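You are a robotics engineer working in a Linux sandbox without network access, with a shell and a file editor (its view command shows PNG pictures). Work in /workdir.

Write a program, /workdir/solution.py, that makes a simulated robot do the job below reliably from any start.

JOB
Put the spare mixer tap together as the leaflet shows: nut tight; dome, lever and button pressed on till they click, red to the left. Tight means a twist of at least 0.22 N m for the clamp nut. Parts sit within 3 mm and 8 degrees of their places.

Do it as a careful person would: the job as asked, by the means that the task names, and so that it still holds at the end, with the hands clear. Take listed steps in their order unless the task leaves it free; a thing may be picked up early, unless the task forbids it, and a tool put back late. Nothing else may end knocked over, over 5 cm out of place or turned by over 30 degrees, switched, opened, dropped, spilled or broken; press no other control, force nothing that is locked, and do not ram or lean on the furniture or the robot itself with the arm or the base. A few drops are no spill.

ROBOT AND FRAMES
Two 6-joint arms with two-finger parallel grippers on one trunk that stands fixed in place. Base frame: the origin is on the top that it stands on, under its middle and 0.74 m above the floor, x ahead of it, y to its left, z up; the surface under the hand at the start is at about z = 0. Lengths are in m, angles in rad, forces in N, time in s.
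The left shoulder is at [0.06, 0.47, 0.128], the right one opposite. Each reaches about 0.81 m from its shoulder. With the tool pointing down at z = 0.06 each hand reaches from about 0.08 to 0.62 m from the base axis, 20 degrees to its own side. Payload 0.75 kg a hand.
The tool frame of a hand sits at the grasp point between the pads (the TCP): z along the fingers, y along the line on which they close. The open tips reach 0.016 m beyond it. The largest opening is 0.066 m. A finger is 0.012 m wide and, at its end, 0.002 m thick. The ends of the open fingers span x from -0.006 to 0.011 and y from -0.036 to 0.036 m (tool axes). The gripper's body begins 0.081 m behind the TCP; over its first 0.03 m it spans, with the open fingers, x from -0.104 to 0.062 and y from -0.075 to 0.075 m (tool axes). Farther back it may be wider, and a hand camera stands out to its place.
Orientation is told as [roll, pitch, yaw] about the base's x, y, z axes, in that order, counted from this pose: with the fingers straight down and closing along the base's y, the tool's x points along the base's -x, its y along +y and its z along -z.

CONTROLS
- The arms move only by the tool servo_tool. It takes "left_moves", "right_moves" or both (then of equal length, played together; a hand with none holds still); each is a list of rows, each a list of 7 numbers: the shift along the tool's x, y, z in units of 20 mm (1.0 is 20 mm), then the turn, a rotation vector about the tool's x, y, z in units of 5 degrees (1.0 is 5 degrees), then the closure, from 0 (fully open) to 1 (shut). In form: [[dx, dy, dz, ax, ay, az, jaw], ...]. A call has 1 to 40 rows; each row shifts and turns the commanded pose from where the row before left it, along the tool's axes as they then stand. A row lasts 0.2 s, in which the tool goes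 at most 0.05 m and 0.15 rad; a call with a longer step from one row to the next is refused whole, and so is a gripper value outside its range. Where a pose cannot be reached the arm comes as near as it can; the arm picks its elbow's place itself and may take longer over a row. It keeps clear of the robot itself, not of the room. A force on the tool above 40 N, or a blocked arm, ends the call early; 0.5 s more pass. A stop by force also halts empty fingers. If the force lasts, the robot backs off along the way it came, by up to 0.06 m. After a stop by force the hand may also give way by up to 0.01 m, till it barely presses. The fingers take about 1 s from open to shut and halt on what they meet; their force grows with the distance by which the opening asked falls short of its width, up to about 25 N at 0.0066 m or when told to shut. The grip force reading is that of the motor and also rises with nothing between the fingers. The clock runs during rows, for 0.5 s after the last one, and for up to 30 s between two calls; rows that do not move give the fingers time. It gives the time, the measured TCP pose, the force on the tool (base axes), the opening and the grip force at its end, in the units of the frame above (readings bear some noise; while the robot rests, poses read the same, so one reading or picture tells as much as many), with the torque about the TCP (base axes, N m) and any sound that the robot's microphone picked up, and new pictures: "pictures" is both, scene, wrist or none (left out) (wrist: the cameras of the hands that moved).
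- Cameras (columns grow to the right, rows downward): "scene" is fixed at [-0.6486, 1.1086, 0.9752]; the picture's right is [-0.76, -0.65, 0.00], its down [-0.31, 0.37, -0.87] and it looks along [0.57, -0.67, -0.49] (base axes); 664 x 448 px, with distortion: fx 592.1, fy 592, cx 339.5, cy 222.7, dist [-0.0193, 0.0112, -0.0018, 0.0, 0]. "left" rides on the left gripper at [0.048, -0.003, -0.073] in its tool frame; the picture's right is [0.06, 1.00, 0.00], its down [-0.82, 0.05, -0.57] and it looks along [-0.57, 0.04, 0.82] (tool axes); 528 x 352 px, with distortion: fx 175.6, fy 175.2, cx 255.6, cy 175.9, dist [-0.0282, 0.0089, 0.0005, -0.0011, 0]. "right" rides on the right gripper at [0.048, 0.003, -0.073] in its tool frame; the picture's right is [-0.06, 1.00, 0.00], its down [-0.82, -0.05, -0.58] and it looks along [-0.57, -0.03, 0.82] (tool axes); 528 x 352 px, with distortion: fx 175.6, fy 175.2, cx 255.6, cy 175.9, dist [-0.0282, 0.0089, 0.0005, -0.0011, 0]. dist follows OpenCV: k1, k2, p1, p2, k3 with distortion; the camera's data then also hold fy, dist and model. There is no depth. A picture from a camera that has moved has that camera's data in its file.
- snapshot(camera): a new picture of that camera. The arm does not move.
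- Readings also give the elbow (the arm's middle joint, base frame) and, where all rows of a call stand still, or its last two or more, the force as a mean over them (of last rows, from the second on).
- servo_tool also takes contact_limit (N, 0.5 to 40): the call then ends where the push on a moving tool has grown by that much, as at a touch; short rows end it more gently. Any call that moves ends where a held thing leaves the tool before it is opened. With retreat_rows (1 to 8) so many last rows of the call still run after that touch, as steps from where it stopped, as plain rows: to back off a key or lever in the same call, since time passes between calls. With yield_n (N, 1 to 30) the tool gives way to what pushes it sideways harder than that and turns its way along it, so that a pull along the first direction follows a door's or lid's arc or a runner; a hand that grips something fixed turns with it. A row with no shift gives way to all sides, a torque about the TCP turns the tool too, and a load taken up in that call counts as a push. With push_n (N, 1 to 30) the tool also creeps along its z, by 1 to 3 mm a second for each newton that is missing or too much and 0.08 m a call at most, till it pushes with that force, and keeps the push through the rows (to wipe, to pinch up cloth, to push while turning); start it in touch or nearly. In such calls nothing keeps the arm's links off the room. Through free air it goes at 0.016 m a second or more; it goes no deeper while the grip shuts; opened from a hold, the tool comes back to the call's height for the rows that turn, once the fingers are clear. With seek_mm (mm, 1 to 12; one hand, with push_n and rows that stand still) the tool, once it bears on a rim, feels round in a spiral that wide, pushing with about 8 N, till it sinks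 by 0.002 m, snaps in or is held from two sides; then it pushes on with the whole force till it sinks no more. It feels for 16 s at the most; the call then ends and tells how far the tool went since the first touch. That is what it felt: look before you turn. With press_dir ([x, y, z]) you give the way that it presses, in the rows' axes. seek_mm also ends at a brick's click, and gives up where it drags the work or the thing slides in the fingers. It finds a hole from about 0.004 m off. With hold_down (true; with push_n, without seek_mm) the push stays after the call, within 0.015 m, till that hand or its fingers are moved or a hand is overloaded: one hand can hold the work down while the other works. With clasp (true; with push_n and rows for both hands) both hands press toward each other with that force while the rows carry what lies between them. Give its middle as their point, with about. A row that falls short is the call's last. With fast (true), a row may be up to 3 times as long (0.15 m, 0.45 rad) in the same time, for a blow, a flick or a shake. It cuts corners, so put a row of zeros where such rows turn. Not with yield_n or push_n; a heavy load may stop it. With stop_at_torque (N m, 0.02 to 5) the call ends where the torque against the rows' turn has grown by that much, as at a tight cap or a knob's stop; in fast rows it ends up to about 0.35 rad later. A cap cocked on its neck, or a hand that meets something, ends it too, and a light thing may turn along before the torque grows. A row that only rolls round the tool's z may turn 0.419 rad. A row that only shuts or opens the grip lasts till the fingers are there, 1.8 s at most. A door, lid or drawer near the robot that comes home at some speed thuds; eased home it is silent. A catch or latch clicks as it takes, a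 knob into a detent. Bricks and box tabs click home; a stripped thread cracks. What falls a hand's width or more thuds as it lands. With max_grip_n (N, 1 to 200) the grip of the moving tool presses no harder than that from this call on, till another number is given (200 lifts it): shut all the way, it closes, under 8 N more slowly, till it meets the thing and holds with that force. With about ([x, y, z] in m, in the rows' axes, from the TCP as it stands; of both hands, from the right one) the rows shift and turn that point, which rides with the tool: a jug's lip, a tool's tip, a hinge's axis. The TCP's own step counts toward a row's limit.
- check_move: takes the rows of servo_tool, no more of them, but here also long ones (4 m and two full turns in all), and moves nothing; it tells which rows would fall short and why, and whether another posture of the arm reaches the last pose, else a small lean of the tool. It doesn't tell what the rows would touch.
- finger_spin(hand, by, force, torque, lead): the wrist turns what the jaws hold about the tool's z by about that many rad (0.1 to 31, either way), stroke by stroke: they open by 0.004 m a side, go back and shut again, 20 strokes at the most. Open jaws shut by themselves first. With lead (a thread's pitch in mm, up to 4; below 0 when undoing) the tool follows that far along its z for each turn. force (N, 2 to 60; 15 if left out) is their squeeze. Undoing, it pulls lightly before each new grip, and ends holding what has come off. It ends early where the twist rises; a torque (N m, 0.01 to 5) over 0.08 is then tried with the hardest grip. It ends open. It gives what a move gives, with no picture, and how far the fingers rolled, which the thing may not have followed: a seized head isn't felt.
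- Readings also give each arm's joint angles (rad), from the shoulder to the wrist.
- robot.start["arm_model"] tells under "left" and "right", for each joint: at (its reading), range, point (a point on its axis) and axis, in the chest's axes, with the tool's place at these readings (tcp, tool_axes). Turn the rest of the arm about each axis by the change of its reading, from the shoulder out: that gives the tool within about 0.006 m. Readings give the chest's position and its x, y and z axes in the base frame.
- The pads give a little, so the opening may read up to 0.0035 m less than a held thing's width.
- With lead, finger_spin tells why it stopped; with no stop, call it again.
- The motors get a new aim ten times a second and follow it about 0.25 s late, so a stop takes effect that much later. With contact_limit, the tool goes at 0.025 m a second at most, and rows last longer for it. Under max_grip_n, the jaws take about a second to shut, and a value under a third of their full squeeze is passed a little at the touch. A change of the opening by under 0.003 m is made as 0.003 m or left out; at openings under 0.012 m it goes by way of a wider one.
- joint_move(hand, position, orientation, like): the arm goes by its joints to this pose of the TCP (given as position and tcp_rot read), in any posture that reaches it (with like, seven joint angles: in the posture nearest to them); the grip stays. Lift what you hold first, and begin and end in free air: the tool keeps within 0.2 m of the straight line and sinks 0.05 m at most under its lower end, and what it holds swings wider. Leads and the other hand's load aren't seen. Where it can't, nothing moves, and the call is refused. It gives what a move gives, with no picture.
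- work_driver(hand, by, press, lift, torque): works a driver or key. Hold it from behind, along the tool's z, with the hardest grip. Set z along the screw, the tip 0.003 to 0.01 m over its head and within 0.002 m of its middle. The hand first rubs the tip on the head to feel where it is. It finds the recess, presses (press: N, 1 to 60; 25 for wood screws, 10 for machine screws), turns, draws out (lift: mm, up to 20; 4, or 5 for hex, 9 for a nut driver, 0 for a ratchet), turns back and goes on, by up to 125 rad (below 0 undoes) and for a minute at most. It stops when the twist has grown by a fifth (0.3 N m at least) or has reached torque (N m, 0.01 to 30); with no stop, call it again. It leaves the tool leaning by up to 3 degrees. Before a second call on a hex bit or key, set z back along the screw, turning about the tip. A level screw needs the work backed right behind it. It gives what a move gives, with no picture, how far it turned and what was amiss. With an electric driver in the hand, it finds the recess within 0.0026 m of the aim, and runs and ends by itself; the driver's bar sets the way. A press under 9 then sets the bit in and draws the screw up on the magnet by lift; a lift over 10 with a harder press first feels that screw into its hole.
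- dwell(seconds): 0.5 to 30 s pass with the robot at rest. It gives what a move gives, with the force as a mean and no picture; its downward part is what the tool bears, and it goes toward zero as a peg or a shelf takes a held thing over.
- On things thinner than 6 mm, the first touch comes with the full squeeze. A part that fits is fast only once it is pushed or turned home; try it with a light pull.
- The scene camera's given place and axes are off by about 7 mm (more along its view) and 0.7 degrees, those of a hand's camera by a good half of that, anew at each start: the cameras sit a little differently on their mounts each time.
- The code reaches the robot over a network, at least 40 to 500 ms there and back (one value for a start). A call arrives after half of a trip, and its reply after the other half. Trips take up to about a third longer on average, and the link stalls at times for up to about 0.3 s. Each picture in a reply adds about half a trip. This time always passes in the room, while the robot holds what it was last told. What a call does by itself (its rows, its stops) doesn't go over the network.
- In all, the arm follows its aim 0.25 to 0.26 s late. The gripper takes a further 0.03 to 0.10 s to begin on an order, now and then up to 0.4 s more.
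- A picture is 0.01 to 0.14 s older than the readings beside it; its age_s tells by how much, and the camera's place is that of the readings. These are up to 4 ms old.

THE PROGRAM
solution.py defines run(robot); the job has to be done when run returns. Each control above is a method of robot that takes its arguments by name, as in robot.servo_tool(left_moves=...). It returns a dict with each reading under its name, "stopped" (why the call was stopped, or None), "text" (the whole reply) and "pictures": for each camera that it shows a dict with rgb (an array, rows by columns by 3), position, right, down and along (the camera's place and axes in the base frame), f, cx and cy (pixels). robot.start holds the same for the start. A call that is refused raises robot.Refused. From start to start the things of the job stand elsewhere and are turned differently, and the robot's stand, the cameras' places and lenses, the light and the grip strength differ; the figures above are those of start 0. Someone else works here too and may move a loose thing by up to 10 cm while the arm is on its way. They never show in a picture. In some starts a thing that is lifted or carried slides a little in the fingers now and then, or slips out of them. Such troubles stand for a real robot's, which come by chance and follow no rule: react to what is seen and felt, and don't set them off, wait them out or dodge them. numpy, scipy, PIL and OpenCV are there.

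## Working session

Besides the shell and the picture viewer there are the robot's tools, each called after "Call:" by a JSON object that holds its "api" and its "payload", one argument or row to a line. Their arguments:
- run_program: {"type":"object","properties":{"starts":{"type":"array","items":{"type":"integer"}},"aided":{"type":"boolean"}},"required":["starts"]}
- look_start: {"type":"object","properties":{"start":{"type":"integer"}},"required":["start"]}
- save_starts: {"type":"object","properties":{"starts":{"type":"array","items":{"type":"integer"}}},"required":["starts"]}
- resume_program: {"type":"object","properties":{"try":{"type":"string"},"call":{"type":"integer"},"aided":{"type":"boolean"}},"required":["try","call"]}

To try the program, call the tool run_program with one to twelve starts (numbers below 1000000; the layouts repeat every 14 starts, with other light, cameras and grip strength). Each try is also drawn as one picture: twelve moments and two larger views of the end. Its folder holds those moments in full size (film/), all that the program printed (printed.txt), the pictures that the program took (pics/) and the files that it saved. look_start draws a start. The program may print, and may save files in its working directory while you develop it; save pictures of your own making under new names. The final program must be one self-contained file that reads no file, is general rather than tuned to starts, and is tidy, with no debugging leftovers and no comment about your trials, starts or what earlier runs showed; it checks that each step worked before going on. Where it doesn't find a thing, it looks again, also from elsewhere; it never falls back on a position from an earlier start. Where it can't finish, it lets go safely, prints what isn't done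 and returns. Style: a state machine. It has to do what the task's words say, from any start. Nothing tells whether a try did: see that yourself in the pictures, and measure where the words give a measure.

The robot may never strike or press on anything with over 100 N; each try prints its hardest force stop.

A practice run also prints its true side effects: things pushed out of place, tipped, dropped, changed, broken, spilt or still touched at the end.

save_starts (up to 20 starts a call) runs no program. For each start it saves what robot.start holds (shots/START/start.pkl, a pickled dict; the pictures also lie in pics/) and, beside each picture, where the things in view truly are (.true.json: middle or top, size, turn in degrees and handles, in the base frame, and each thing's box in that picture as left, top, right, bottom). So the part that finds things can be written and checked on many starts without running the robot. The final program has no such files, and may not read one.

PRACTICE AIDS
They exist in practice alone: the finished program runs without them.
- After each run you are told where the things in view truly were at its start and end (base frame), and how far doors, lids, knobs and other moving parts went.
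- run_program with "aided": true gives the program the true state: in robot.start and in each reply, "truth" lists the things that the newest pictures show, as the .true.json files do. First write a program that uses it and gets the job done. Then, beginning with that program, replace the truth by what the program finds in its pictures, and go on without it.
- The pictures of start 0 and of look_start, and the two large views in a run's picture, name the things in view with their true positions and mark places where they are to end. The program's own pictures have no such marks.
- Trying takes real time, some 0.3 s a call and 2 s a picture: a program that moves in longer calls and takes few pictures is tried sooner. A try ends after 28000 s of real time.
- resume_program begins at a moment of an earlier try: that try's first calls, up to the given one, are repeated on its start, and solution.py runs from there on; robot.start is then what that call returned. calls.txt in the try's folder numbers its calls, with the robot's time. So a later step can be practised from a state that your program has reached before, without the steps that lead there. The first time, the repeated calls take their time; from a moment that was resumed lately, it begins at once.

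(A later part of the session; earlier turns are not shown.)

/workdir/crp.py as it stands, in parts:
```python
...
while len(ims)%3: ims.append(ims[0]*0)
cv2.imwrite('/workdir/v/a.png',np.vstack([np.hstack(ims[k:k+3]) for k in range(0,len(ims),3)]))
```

Call:
{"api": "run_program", "payload": {
  "starts": [97,98,99,100,101,102,103,104,105,106,107,108],
  "aided": false
}}

```text
start 97: the program ran to its end; ended at 1466 s after 684 calls; force stops 1, the hardest at 40 N; side effects: none; picture: runs/097_start97/film.png
truly, at the start (base frame, m): tap body middle [0.368, -0.023, 0.054], turned 148.0 degrees; base seal middle [0.257, 0.187, 0.014], turned -91.0 degrees; chrome plinth middle [0.245, -0.215, 0.009], turned -87.0 degrees; bearing ring middle [0.345, 0.186, 0.015], turned -91.0 degrees; swivel spout middle [0.379, 0.273, 0.033], turned -91.0 degrees; bearing ring middle [0.433, 0.185, 0.015], turned -91.0 degrees; tap cartridge middle [0.424, -0.293, 0.036], turned -87.0 degrees; clamp nut middle [0.332, -0.21, 0.012], turned -87.0 degrees; chrome dome middle [0.42, -0.205, 0.015], turned -87.0 degrees; tap lever middle [0.29, -0.3, 0.018], turned -87.0 degrees; index button middle [0.285, 0.348, 0.006], turned -179.0 degrees; yellow tray middle [0.335, -0.254, 0.006], turned -87.0 degrees; green tray middle [0.346, 0.23, 0.013], turned -91.0 degrees; tap leaflet middle [0.602, -0.079, 0.133], turned -90.0 degrees; yellow tea towel middle [0.288, -0.587, 0.028], its own corners [[0.285, -0.63, 0.001], [0.256, -0.708, 0.001], [0.338, -0.592, 0.001], [0.334, -0.452, 0.001]], 19% lying open
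truly, at the end (base frame, m): tap body middle [0.368, -0.024, 0.054], turned 148.0 degrees; base seal middle [0.367, -0.023, 0.034], turned -86.0 degrees; chrome plinth middle [0.368, -0.024, 0.041], turned -92.0 degrees; bearing ring middle [0.367, -0.024, 0.049], turned -106.0 degrees; swivel spout middle [0.402, 0.029, 0.079], turned 147.0 degrees; bearing ring middle [0.368, -0.023, 0.094], turned -103.0 degrees; chrome dome middle [0.368, -0.024, 0.111], turned -60.0 degrees; tap lever middle [0.385, 0.004, 0.137], turned 147.0 degrees; index button middle [0.367, -0.023, 0.151], turned 148.0 degrees; yellow tray middle [0.335, -0.253, 0.006], turned -87.0 degrees; green tray middle [0.346, 0.23, 0.013], turned -91.0 degrees; yellow tea towel middle [0.288, -0.587, 0.028], its own corners [[0.285, -0.63, 0.001], [0.256, -0.708, 0.001], [0.338, -0.592, 0.001], [0.334, -0.452, 0.001]], 19% lying open; tap leaflet middle [0.602, -0.079, 0.133], turned -90.0 degrees

start 98: the program ran to its end; ended at 1175 s after 708 calls; force stops 1, the hardest at 40 N; side effects: none; picture: runs/097_start98/film.png
truly, at the start (base frame, m): tap body middle [0.352, -0.004, 0.054], turned -153.0 degrees; base seal middle [0.241, 0.176, 0.014], turned -89.0 degrees; chrome plinth middle [0.249, -0.229, 0.009], turned -91.0 degrees; bearing ring middle [0.329, 0.177, 0.015], turned -89.0 degrees; swivel spout middle [0.359, 0.266, 0.033], turned -89.0 degrees; bearing ring middle [0.417, 0.179, 0.015], turned -89.0 degrees; tap cartridge middle [0.422, -0.319, 0.036], turned -91.0 degrees; clamp nut middle [0.337, -0.23, 0.012], turned -91.0 degrees; chrome dome middle [0.425, -0.232, 0.015], turned -91.0 degrees; tap lever middle [0.288, -0.318,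 0.018], turned -91.0 degrees; index button middle [0.2, 0.373, 0.006], turned -87.0 degrees; green tray middle [0.328, 0.221, 0.013], turned -89.0 degrees; yellow tray middle [0.336, -0.274, 0.006], turned -91.0 degrees; tap leaflet middle [0.607, 0.015, 0.133], turned -90.0 degrees
truly, at the end (base frame, m): tap body middle [0.352, -0.005, 0.054], turned -154.0 degrees; base seal middle [0.352, -0.006, 0.034], turned -109.0 degrees; chrome plinth middle [0.352, -0.006, 0.041], turned -93.0 degrees; bearing ring middle [0.352, -0.006, 0.094], turned -94.0 degrees; swivel spout middle [0.323, 0.05, 0.079], turned -152.0 degrees; bearing ring middle [0.352, -0.006, 0.049], turned -123.0 degrees; chrome dome middle [0.352, -0.005, 0.111], turned -61.0 degrees; tap lever middle [0.338, 0.024, 0.137], turned -153.0 degrees; index button middle [0.353, -0.005, 0.151], turned -153.0 degrees; yellow tray middle [0.336, -0.274, 0.006], turned -91.0 degrees; green tray middle [0.328, 0.222, 0.013], turned -89.0 degrees; yellow tea towel middle [0.288, -0.587, 0.028], its own corners [[0.285, -0.63, 0.001], [0.256, -0.708, 0.001], [0.338, -0.592, 0.001], [0.334, -0.452, 0.001]], 19% lying open
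index button, pick: the left arm cannot go there

start 99: the program ran to its end; ended at 1115 s after 600 calls; force stops 2, the hardest at 40 N; side effects: none; picture: runs/097_start99/film.png
truly, at the start (base frame, m): tap body middle [0.29, -0.002, 0.054], turned 135.0 degrees; base seal middle [0.249, 0.197, 0.014], turned -91.0 degrees; chrome plinth middle [0.252, -0.218, 0.009], turned -89.0 degrees; bearing ring middle [0.337, 0.196, 0.015], turned -91.0 degrees; swivel spout middle [0.371, 0.283, 0.033], turned -91.0 degrees; bearing ring middle [0.425, 0.194, 0.015], turned -91.0 degrees; tap cartridge middle [0.428, -0.303, 0.036], turned -89.0 degrees; clamp nut middle [0.34, -0.216, 0.012], turned -89.0 degrees; chrome dome middle [0.427, -0.215, 0.015], turned -89.0 degrees; tap lever middle [0.294, -0.305, 0.018], turned -89.0 degrees; index button middle [0.26, 0.381, 0.006], turned 152.0 degrees; green tray middle [0.338, 0.24, 0.013], turned -91.0 degrees; yellow tray middle [0.34, -0.26, 0.006], turned -89.0 degrees; tap leaflet middle [0.604, -0.001, 0.133], turned -90.0 degrees
truly, at the end (base frame, m): tap body middle [0.29, -0.003, 0.054], turned 135.0 degrees; base seal middle [0.29, -0.003, 0.034], turned -92.0 degrees; chrome plinth middle [0.29, -0.004, 0.041], turned -129.0 degrees; bearing ring middle [0.289, -0.003, 0.095], turned -111.0 degrees; swivel spout middle [0.334, 0.041, 0.079], turned 134.0 degrees; bearing ring middle [0.289, -0.003, 0.049], turned -124.0 degrees; chrome dome middle [0.29, -0.003, 0.111], turned -54.0 degrees; tap lever middle [0.313, 0.02, 0.137], turned 134.0 degrees; index button middle [0.289, -0.003, 0.151], turned 135.0 degrees; yellow tray middle [0.34, -0.26, 0.006], turned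 -89.0 degrees; green tray middle [0.337, 0.24, 0.013], turned -91.0 degrees; yellow tea towel middle [0.288, -0.587, 0.028], its own corners [[0.285, -0.63, 0.001], [0.256, -0.708, 0.001], [0.338, -0.592, 0.001], [0.334, -0.453, 0.001]], 19% lying open
chrome plinth, carry: stopped in row 7 (right hand): the held thing left the tool; the commanded pose is now the measured one
chrome plinth, pick: the chrome plinth is not seen where it should be

start 100: the program ran to its end; ended at 1162 s after 624 calls; force stops 1, the hardest at 41 N; side effects: none; picture: runs/097_start100/film.png
truly, at the start (base frame, m): tap body middle [0.36, -0.014, 0.054], turned 50.0 degrees; base seal middle [0.252, 0.191, 0.014], turned -90.0 degrees; chrome plinth middle [0.243, -0.206, 0.009], turned -91.0 degrees; bearing ring middle [0.34, 0.191, 0.015], turned -90.0 degrees; swivel spout middle [0.372, 0.279, 0.033], turned -90.0 degrees; bearing ring middle [0.428, 0.191, 0.015], turned -90.0 degrees; tap cartridge middle [0.416, -0.296, 0.036], turned -91.0 degrees; clamp nut middle [0.331, -0.207, 0.012], turned -91.0 degrees; chrome dome middle [0.419, -0.208, 0.015], turned -91.0 degrees; tap lever middle [0.282, -0.295, 0.018], turned -91.0 degrees; index button middle [0.23, 0.358, 0.006], turned -160.0 degrees; green tray middle [0.34, 0.235, 0.013], turned -90.0 degrees; yellow tray middle [0.33, -0.251, 0.006], turned -91.0 degrees; tap leaflet middle [0.615, -0.015, 0.133], turned -90.0 degrees
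truly, at the end (base frame, m): tap body middle [0.358, -0.015, 0.054], turned 49.0 degrees; base seal middle [0.358, -0.014, 0.034], turned -130.0 degrees; chrome plinth middle [0.357, -0.015, 0.041], turned -94.0 degrees; bearing ring middle [0.358, -0.014, 0.049], turned -101.0 degrees; swivel spout middle [0.406, -0.056, 0.079], turned 49.0 degrees; bearing ring middle [0.358, -0.014, 0.095], turned -119.0 degrees; chrome dome middle [0.358, -0.015, 0.111], turned -124.0 degrees; tap lever middle [0.383, -0.035, 0.137], turned 50.0 degrees; index button middle [0.358, -0.014, 0.151], turned 48.0 degrees; yellow tray middle [0.33, -0.251, 0.006], turned -91.0 degrees; green tray middle [0.34, 0.235, 0.013], turned -90.0 degrees; yellow tea towel middle [0.288, -0.587, 0.028], its own corners [[0.285, -0.63, 0.001], [0.256, -0.708, 0.001], [0.338, -0.592, 0.001], [0.334, -0.453, 0.001]], 19% lying open
chrome dome, carry: the tap is out of reach with this grip
chrome dome, carry: the tap is out of reach with this grip

start 101: the program ran to its end; ended at 1324 s after 631 calls; force stops 2, the hardest at 40 N; side effects: none; picture: runs/097_start101/film.png
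truly, at the start (base frame, m): tap body middle [0.282, 0.0, 0.054], turned -130.0 degrees; base seal middle [0.252, 0.191, 0.014], turned -90.0 degrees; chrome plinth middle [0.252, -0.221, 0.009], turned -90.0 degrees; bearing ring middle [0.34, 0.191, 0.015], turned -90.0 degrees; swivel spout middle [0.372, 0.279, 0.033], turned -90.0 degrees; bearing ring middle [0.428, 0.191, 0.015], turned -90.0 degrees; tap cartridge middle [0.427, -0.309, 0.036], turned -90.0 degrees; clamp nut middle [0.34, -0.221, 0.012], turned -90.0 degrees; chrome dome middle [0.428, -0.221, 0.015], turned -90.0 degrees; tap lever middle [0.292, -0.309, 0.018], turned -90.0 degrees; index button middle [0.271, 0.378, 0.006], turned 40.0 degrees; green tray middle [0.34, 0.235, 0.013], turned -90.0 degrees; yellow tray middle [0.34, -0.265, 0.006], turned -90.0 degrees; tap leaflet middle [0.606, -0.002, 0.133], turned -87.0 degrees
truly, at the end (base frame, m): tap body middle [0.281, 0.0, 0.054], turned -131.0 degrees; base seal middle [0.281, 0.0, 0.034], turned -95.0 degrees; chrome plinth middle [0.281, -0.001, 0.041], turned -71.0 degrees; swivel spout middle [0.234, 0.042, 0.079], turned -132.0 degrees; bearing ring middle [0.281, 0.0, 0.049], turned -123.0 degrees; chrome dome middle [0.281, 0.0, 0.111], turned -51.0 degrees; tap lever middle [0.256, 0.021, 0.137], turned -131.0 degrees; index button middle [0.281, 0.0, 0.151], turned -132.0 degrees; yellow tray middle [0.34, -0.265, 0.006], turned -90.0 degrees; green tray middle [0.34, 0.235, 0.013], turned -90.0 degrees; yellow tea towel middle [0.288, -0.587, 0.028], its own corners [[0.285, -0.63, 0.001], [0.256, -0.708, 0.001], [0.338, -0.592, 0.001], [0.334, -0.453, 0.001]], 19% lying open
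base seal, check: it is not down in its place

start 102: the program ran to its end; ended at 1351 s after 610 calls; force stops 2, the hardest at 42 N; side effects: none; picture: runs/097_start102/film.png
truly, at the start (base frame, m): tap body middle [0.314, -0.042, 0.054], turned -24.0 degrees; base seal middle [0.209, 0.193, 0.014], turned -89.0 degrees; chrome plinth middle [0.202, -0.221, 0.009], turned -90.0 degrees; bearing ring middle [0.297, 0.195, 0.015], turned -89.0 degrees; swivel spout middle [0.328, 0.283, 0.033], turned -89.0 degrees; bearing ring middle [0.385, 0.196, 0.015], turned -89.0 degrees; tap cartridge middle [0.377, -0.309, 0.036], turned -90.0 degrees; clamp nut middle [0.29, -0.221, 0.012], turned -90.0 degrees; chrome dome middle [0.378, -0.221, 0.015], turned -90.0 degrees; tap lever middle [0.242, -0.309, 0.018], turned -90.0 degrees; index button middle [0.166, 0.35, 0.006], turned -124.0 degrees; green tray middle [0.296, 0.239, 0.013], turned -89.0 degrees; yellow tray middle [0.29, -0.265, 0.006], turned -90.0 degrees; tap leaflet middle [0.565, 0.019, 0.133], turned -90.0 degrees
truly, at the end (base frame, m): tap body middle [0.314, -0.042, 0.054], turned -23.0 degrees; base seal middle [0.315, -0.041, 0.034], turned -93.0 degrees; chrome plinth middle [0.315, -0.042, 0.041], turned -91.0 degrees; bearing ring middle [0.315, -0.042, 0.094], turned -106.0 degrees; swivel spout middle [0.291, -0.1, 0.079], turned -22.0 degrees; bearing ring middle [0.315, -0.042, 0.049], turned -106.0 degrees; clamp nut middle [0.314, -0.042, 0.105], turned -114.0 degrees; chrome dome middle [0.314, -0.042, 0.111], turned -75.0 degrees; tap lever middle [0.302, -0.071, 0.137], turned -22.0 degrees; index button middle [0.314, -0.041, 0.151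], turned -22.0 degrees; yellow tray middle [0.29, -0.265, 0.006], turned -90.0 degrees; green tray middle [0.296, 0.239, 0.013], turned -89.0 degrees; yellow tea towel middle [0.238, -0.587, 0.028], its own corners [[0.235, -0.63, 0.001], [0.206, -0.708, 0.001], [0.288, -0.592, 0.001], [0.284, -0.452, 0.001]], 19% lying open

start 103: the program ran to its end; ended at 1086 s after 611 calls; force stops 2, the hardest at 44 N; side effects: none; picture: runs/097_start103/film.png
truly, at the start (base frame, m): tap body middle [0.294, -0.041, 0.054], turned 3.0 degrees; base seal middle [0.256, 0.189, 0.014], turned -88.0 degrees; chrome plinth middle [0.253, -0.223, 0.009], turned -87.0 degrees; bearing ring middle [0.344, 0.192, 0.015], turned -88.0 degrees; swivel spout middle [0.373, 0.281, 0.033], turned -88.0 degrees; bearing ring middle [0.432, 0.195, 0.015], turned -88.0 degrees; tap cartridge middle [0.432, -0.301, 0.036], turned -87.0 degrees; clamp nut middle [0.341, -0.218, 0.012], turned -87.0 degrees; chrome dome middle [0.429, -0.213, 0.015], turned -87.0 degrees; tap lever middle [0.298, -0.309, 0.018], turned -87.0 degrees; index button middle [0.217, 0.272, 0.01], turned 145.0 degrees; green tray middle [0.343, 0.236, 0.013], turned -88.0 degrees; yellow tray middle [0.343, -0.262, 0.006], turned -87.0 degrees; tap leaflet middle [0.603, -0.001, 0.133], turned -90.0 degrees
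truly, at the end (base frame, m): tap body middle [0.294, -0.04, 0.054], turned 3.0 degrees; base seal middle [0.294, -0.04, 0.034], turned -98.0 degrees; chrome plinth middle [0.294, -0.041, 0.041], turned -70.0 degrees; bearing ring middle [0.294, -0.04, 0.094], turned -111.0 degrees; swivel spout middle [0.297, -0.103, 0.079], turned 3.0 degrees; bearing ring middle [0.294, -0.041, 0.049], turned -98.0 degrees; chrome dome middle [0.294, -0.04, 0.111], turned -55.0 degrees; tap lever middle [0.295, -0.073, 0.137], turned 1.0 degrees; index button middle [0.294, -0.04, 0.151], turned 2.0 degrees; yellow tray middle [0.343, -0.262, 0.006], turned -87.0 degrees; green tray middle [0.338, 0.237, 0.013], turned -88.0 degrees; yellow tea towel middle [0.288, -0.587, 0.028], its own corners [[0.285, -0.63, 0.001], [0.256, -0.708, 0.001], [0.338, -0.592, 0.001], [0.334, -0.452, 0.001]], 19% lying open
chrome dome, pick: the chrome dome is not seen where it should be

start 104: the program ran to its end; ended at 1334 s after 629 calls; force stops 2, the hardest at 40 N; side effects: none; picture: runs/097_start104/film.png
truly, at the start (base frame, m): tap body middle [0.284, -0.021, 0.054], turned 114.0 degrees; base seal middle [0.261, 0.187, 0.014], turned -88.0 degrees; chrome plinth middle [0.245, -0.236, 0.009], turned -88.0 degrees; bearing ring middle [0.349, 0.19, 0.015], turned -88.0 degrees; swivel spout middle [0.378, 0.279, 0.033], turned -88.0 degrees; bearing ring middle [0.437, 0.193, 0.015], turned -88.0 degrees; tap cartridge middle [0.423, -0.319, 0.036], turned -88.0 degrees; clamp nut middle [0.333, -0.234, 0.012], turned -88.0 degrees; chrome dome middle [0.421, -0.231, 0.015], turned -88.0 degrees; tap lever middle [0.289, -0.323, 0.018], turned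 -88.0 degrees; index button middle [0.276, 0.376, 0.006], turned -89.0 degrees; green tray middle [0.348, 0.234, 0.013], turned -88.0 degrees; yellow tray middle [0.335, -0.277, 0.006], turned -88.0 degrees; tap leaflet middle [0.61, -0.052, 0.133], turned -89.0 degrees
truly, at the end (base frame, m): tap body middle [0.283, -0.02, 0.054], turned 114.0 degrees; base seal middle [0.284, -0.02, 0.034], turned -95.0 degrees; chrome plinth middle [0.283, -0.02, 0.041], turned -67.0 degrees; bearing ring middle [0.283, -0.02, 0.095], turned -111.0 degrees; swivel spout middle [0.341, 0.005, 0.079], turned 113.0 degrees; bearing ring middle [0.283, -0.02, 0.049], turned -128.0 degrees; chrome dome middle [0.283, -0.02, 0.111], turned -55.0 degrees; tap lever middle [0.313, -0.006, 0.137], turned 116.0 degrees; index button middle [0.283, -0.02, 0.151], turned 113.0 degrees; yellow tray middle [0.335, -0.277, 0.006], turned -88.0 degrees; green tray middle [0.348, 0.234, 0.013], turned -88.0 degrees; yellow tea towel middle [0.288, -0.587, 0.028], its own corners [[0.285, -0.63, 0.001], [0.256, -0.708, 0.001], [0.338, -0.592, 0.001], [0.334, -0.452, 0.001]], 19% lying open
chrome plinth, pick: the chrome plinth is not seen where it should be
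swivel spout, set: stopped in row 6 (left hand): the held thing left the tool; the commanded pose is now the measured one

start 105: the program ran to its end; ended at 1181 s after 657 calls; force stops 2, the hardest at 40 N; side effects: none; picture: runs/097_start105/film.png
truly, at the start (base frame, m): tap body middle [0.318, -0.013, 0.054], turned -67.0 degrees; base seal middle [0.254, 0.185, 0.014], turned -94.0 degrees; chrome plinth middle [0.242, -0.21, 0.009], turned -90.0 degrees; bearing ring middle [0.342, 0.18, 0.015], turned -94.0 degrees; swivel spout middle [0.38, 0.266, 0.033], turned -94.0 degrees; bearing ring middle [0.43, 0.175, 0.015], turned -94.0 degrees; tap cartridge middle [0.417, -0.298, 0.036], turned -90.0 degrees; clamp nut middle [0.33, -0.21, 0.012], turned -90.0 degrees; chrome dome middle [0.418, -0.21, 0.015], turned -90.0 degrees; tap lever middle [0.283, -0.298, 0.018], turned -90.0 degrees; index button middle [0.24, 0.274, 0.01], turned -94.0 degrees; yellow tray middle [0.331, -0.254, 0.006], turned -90.0 degrees; green tray middle [0.345, 0.224, 0.013], turned -94.0 degrees; tap leaflet middle [0.61, 0.003, 0.133], turned -91.0 degrees; yellow tea towel middle [0.288, -0.587, 0.028], its own corners [[0.285, -0.63, 0.001], [0.256, -0.708, 0.001], [0.338, -0.592, 0.001], [0.334, -0.453, 0.001]], 19% lying open
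truly, at the end (base frame, m): tap body middle [0.319, -0.013, 0.054], turned -67.0 degrees; base seal middle [0.318, -0.013, 0.034], turned -90.0 degrees; chrome plinth middle [0.319, -0.013, 0.041], turned -90.0 degrees; bearing ring middle [0.319, -0.013, 0.095], turned -111.0 degrees; swivel spout middle [0.261, -0.038, 0.079], turned -67.0 degrees; bearing ring middle [0.318, -0.013, 0.049], turned -112.0 degrees; chrome dome middle [0.319, -0.013, 0.111], turned -67.0 degrees; tap lever middle [0.288, -0.026, 0.137], turned -67.0 degrees; index button middle [0.318, -0.013, 0.151], turned -68.0 degrees; yellow tray middle [0.331, -0.254, 0.006], turned -90.0 degrees; green tray middle [0.344, 0.224, 0.013], turned -94.0 degrees; yellow tea towel middle [0.288, -0.587, 0.028], its own corners [[0.285, -0.63, 0.001], [0.256, -0.708, 0.001], [0.338, -0.592, 0.001], [0.334, -0.453, 0.001]], 19% lying open
base seal, check: it is not down in its place
chrome dome, pick: the chrome dome is not seen where it should be

start 106: the program ran to its end; ended at 1142 s after 638 calls; force stops 2, the hardest at 40 N; side effects: none; picture: runs/097_start106/film.png
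truly, at the start (base frame, m): tap body middle [0.328, -0.013, 0.054], turned 28.0 degrees; base seal middle [0.26, 0.174, 0.014], turned -89.0 degrees; chrome plinth middle [0.24, -0.239, 0.009], turned -83.0 degrees; bearing ring middle [0.348, 0.176, 0.015], turned -89.0 degrees; swivel spout middle [0.378, 0.265, 0.033], turned -89.0 degrees; bearing ring middle [0.436, 0.178, 0.015], turned -89.0 degrees; tap cartridge middle [0.424, -0.304, 0.036], turned -83.0 degrees; clamp nut middle [0.327, -0.227, 0.012], turned -83.0 degrees; chrome dome middle [0.414, -0.216, 0.015], turned -83.0 degrees; tap lever middle [0.291, -0.321, 0.018], turned -83.0 degrees; index button middle [0.238, 0.262, 0.01], turned -89.0 degrees; yellow tray middle [0.333, -0.271, 0.006], turned -83.0 degrees; green tray middle [0.347, 0.22, 0.013], turned -89.0 degrees; tap leaflet middle [0.606, -0.041, 0.133], turned -91.0 degrees; yellow tea towel middle [0.288, -0.587, 0.028], its own corners [[0.285, -0.63, 0.001], [0.256, -0.708, 0.001], [0.338, -0.592, 0.001], [0.334, -0.453, 0.001]], 19% lying open
truly, at the end (base frame, m): tap body middle [0.328, -0.012, 0.054], turned 28.0 degrees; base seal middle [0.327, -0.012, 0.034], turned -89.0 degrees; chrome plinth middle [0.327, -0.012, 0.041], turned -68.0 degrees; bearing ring middle [0.328, -0.011, 0.095], turned -101.0 degrees; swivel spout middle [0.356, -0.068, 0.079], turned 27.0 degrees; bearing ring middle [0.328, -0.012, 0.049], turned -93.0 degrees; chrome dome middle [0.328, -0.012, 0.111], turned -69.0 degrees; tap lever middle [0.343, -0.04, 0.137], turned 28.0 degrees; index button middle [0.327, -0.012, 0.151], turned 27.0 degrees; yellow tray middle [0.333, -0.271, 0.006], turned -83.0 degrees; green tray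 middle [0.347, 0.22, 0.013], turned -89.0 degrees; yellow tea towel middle [0.288, -0.587, 0.028], its own corners [[0.285, -0.63, 0.001], [0.256, -0.708, 0.001], [0.338, -0.592, 0.001], [0.334, -0.453, 0.001]], 19% lying open

start 107: the program ran to its end; ended at 1191 s after 614 calls; force stops 2, the hardest at 40 N; side effects: none; picture: runs/097_start107/film.png
truly, at the start (base frame, m): tap body middle [0.345, -0.017, 0.054], turned -28.0 degrees; base seal middle [0.232, 0.184, 0.014], turned -94.0 degrees; chrome plinth middle [0.24, -0.233, 0.009], turned -85.0 degrees; bearing ring middle [0.32, 0.178, 0.015], turned -94.0 degrees; swivel spout middle [0.359, 0.264, 0.033], turned -94.0 degrees; bearing ring middle [0.408, 0.172, 0.015], turned -94.0 degrees; tap cartridge middle [0.421, -0.306, 0.036], turned -85.0 degrees; clamp nut middle [0.328, -0.226, 0.012], turned -85.0 degrees; chrome dome middle [0.415, -0.219, 0.015], turned -85.0 degrees; tap lever middle [0.287, -0.318, 0.018], turned -85.0 degrees; index button middle [0.259, 0.38, 0.006], turned 65.0 degrees; yellow tray middle [0.331, -0.27, 0.006], turned -85.0 degrees; green tray middle [0.323, 0.222, 0.013], turned -94.0 degrees; tap leaflet middle [0.607, -0.028, 0.133], turned -92.0 degrees; yellow tea towel middle [0.288, -0.587, 0.028], its own corners [[0.285, -0.63, 0.001], [0.256, -0.708, 0.001], [0.338, -0.592, 0.001], [0.334, -0.453, 0.001]], 19% lying open
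truly, at the end (base frame, m): tap body middle [0.344, -0.019, 0.054], turned -29.0 degrees; base seal middle [0.345, -0.019, 0.034], turned -89.0 degrees; chrome plinth middle [0.344, -0.018, 0.041], turned -90.0 degrees; bearing ring middle [0.345, -0.019, 0.094], turned -112.0 degrees; swivel spout middle [0.314, -0.074, 0.079], turned -30.0 degrees; bearing ring middle [0.345, -0.019, 0.049], turned -112.0 degrees; chrome dome middle [0.344, -0.019, 0.111], turned -54.0 degrees; tap lever middle [0.33, -0.047, 0.137], turned -28.0 degrees; index button middle [0.345, -0.019, 0.151], turned -27.0 degrees; yellow tray middle [0.331, -0.27, 0.006], turned -85.0 degrees; green tray middle [0.323, 0.222, 0.013], turned -94.0 degrees; yellow tea towel middle [0.288, -0.587, 0.028], its own corners [[0.285, -0.63, 0.001], [0.256, -0.708, 0.001], [0.338, -0.592, 0.001], [0.334, -0.453, 0.001]], 19% lying open
clamp nut, pick: the clamp nut is not seen where it should be

start 108: the program ran to its end; ended at 1176 s after 666 calls; force stops 0; side effects: none; picture: runs/097_start108/film.png
truly, at the start (base frame, m): tap body middle [0.331, -0.007, 0.054], turned 109.0 degrees; base seal middle [0.252, 0.191, 0.014], turned -90.0 degrees; chrome plinth middle [0.249, -0.229, 0.009], turned -84.0 degrees; bearing ring middle [0.34, 0.191, 0.015], turned -90.0 degrees; swivel spout middle [0.372, 0.279, 0.033], turned -90.0 degrees; bearing ring middle [0.428, 0.191, 0.015], turned -90.0 degrees; tap cartridge middle [0.432, -0.299, 0.036], turned -84.0 degrees; clamp nut middle [0.337, -0.22, 0.012], turned -84.0 degrees; chrome dome middle [0.424, -0.212, 0.015], turned -84.0 degrees; tap lever middle [0.298, -0.313, 0.018], turned -84.0 degrees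; index button middle [0.217, 0.363, 0.006], turned -86.0 degrees; green tray middle [0.34, 0.235, 0.013], turned -90.0 degrees; yellow tray middle [0.341, -0.264, 0.006], turned -84.0 degrees; tap leaflet middle [0.615, -0.015, 0.133], turned -90.0 degrees
truly, at the end (base frame, m): tap body middle [0.33, -0.009, 0.054], turned 110.0 degrees; base seal middle [0.331, -0.009, 0.034], turned -99.0 degrees; chrome plinth middle [0.33, -0.01, 0.041], turned -69.0 degrees; bearing ring middle [0.33, -0.009, 0.094], turned -103.0 degrees; swivel spout middle [0.39, 0.011, 0.079], turned 109.0 degrees; bearing ring middle [0.33, -0.009, 0.049], turned -119.0 degrees; chrome dome middle [0.33, -0.009, 0.111], turned -56.0 degrees; tap lever middle [0.361, 0.002, 0.137], turned 109.0 degrees; index button middle [0.33, -0.009, 0.151], turned 108.0 degrees; yellow tray middle [0.341, -0.264, 0.006], turned -84.0 degrees; green tray middle [0.339, 0.235, 0.013], turned -90.0 degrees; yellow tea towel middle [0.288, -0.587, 0.028], its own corners [[0.285, -0.63, 0.001], [0.256, -0.708, 0.001], [0.338, -0.592, 0.001], [0.334, -0.453, 0.001]], 19% lying open
```

```bash
cd /workdir && cmp solution.py runs/097_start97/solution.py && cmp solution.py bak/solution_097.py && echo "final file is the one that ran"; grep -l "Not done" runs/097_*/printed.txt; grep -H "left the tool" runs/097_*/printed.txt | cut -c1-90; python - <<'EOF'
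import cv2,glob,numpy as np
ims=[]
for s in range(97,109):
    im=cv2.imread(sorted(glob.glob(f'/workdir/runs/097_start{s}/film/*.png'))[-1])
    h,w=im.shape[:2]; im=im[int(.2*h):int(.98*h),int(.05*w):int(.8*w)]
    im=cv2.resize(im,(400,280),interpolation=cv2.INTER_CUBIC); cv2.putText(im,str(s),(4,22),0,.8,(255,0,255),2); ims.append(im)
cv2.imwrite('/workdir/v/a.png',np.vstack([np.hstack(ims[k:k+4]) for k in range(0,12,4)]))
EOF
```

```text
final file is the one that ran
runs/097_start104/printed.txt:swivel spout, set: stopped in row 6 (left hand): the held th
runs/097_start99/printed.txt:chrome plinth, carry: stopped in row 7 (right hand): the held
```

View /workdir/v/a.png

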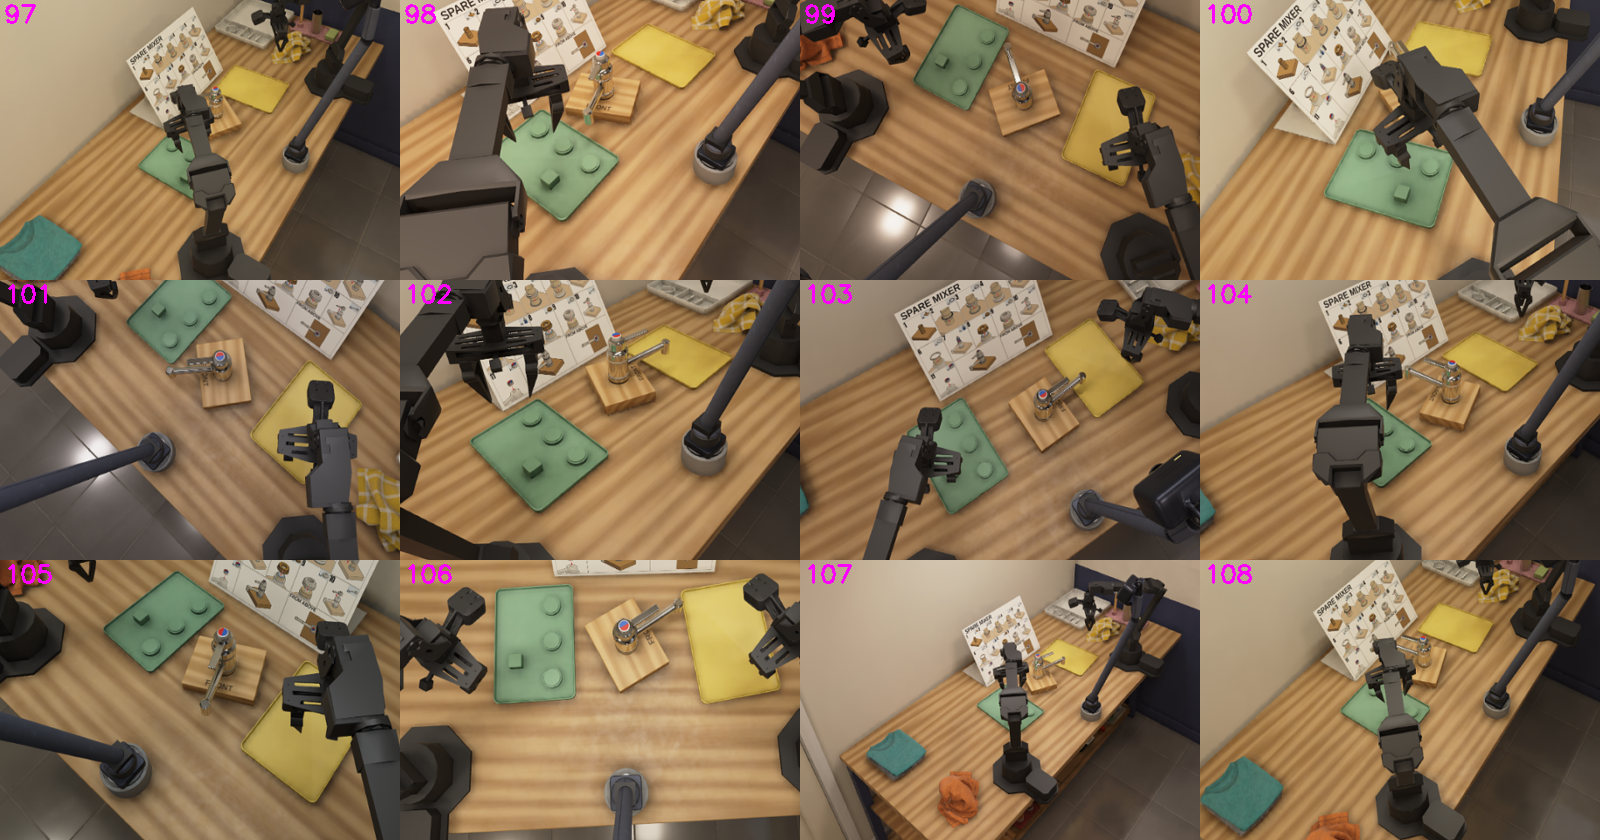

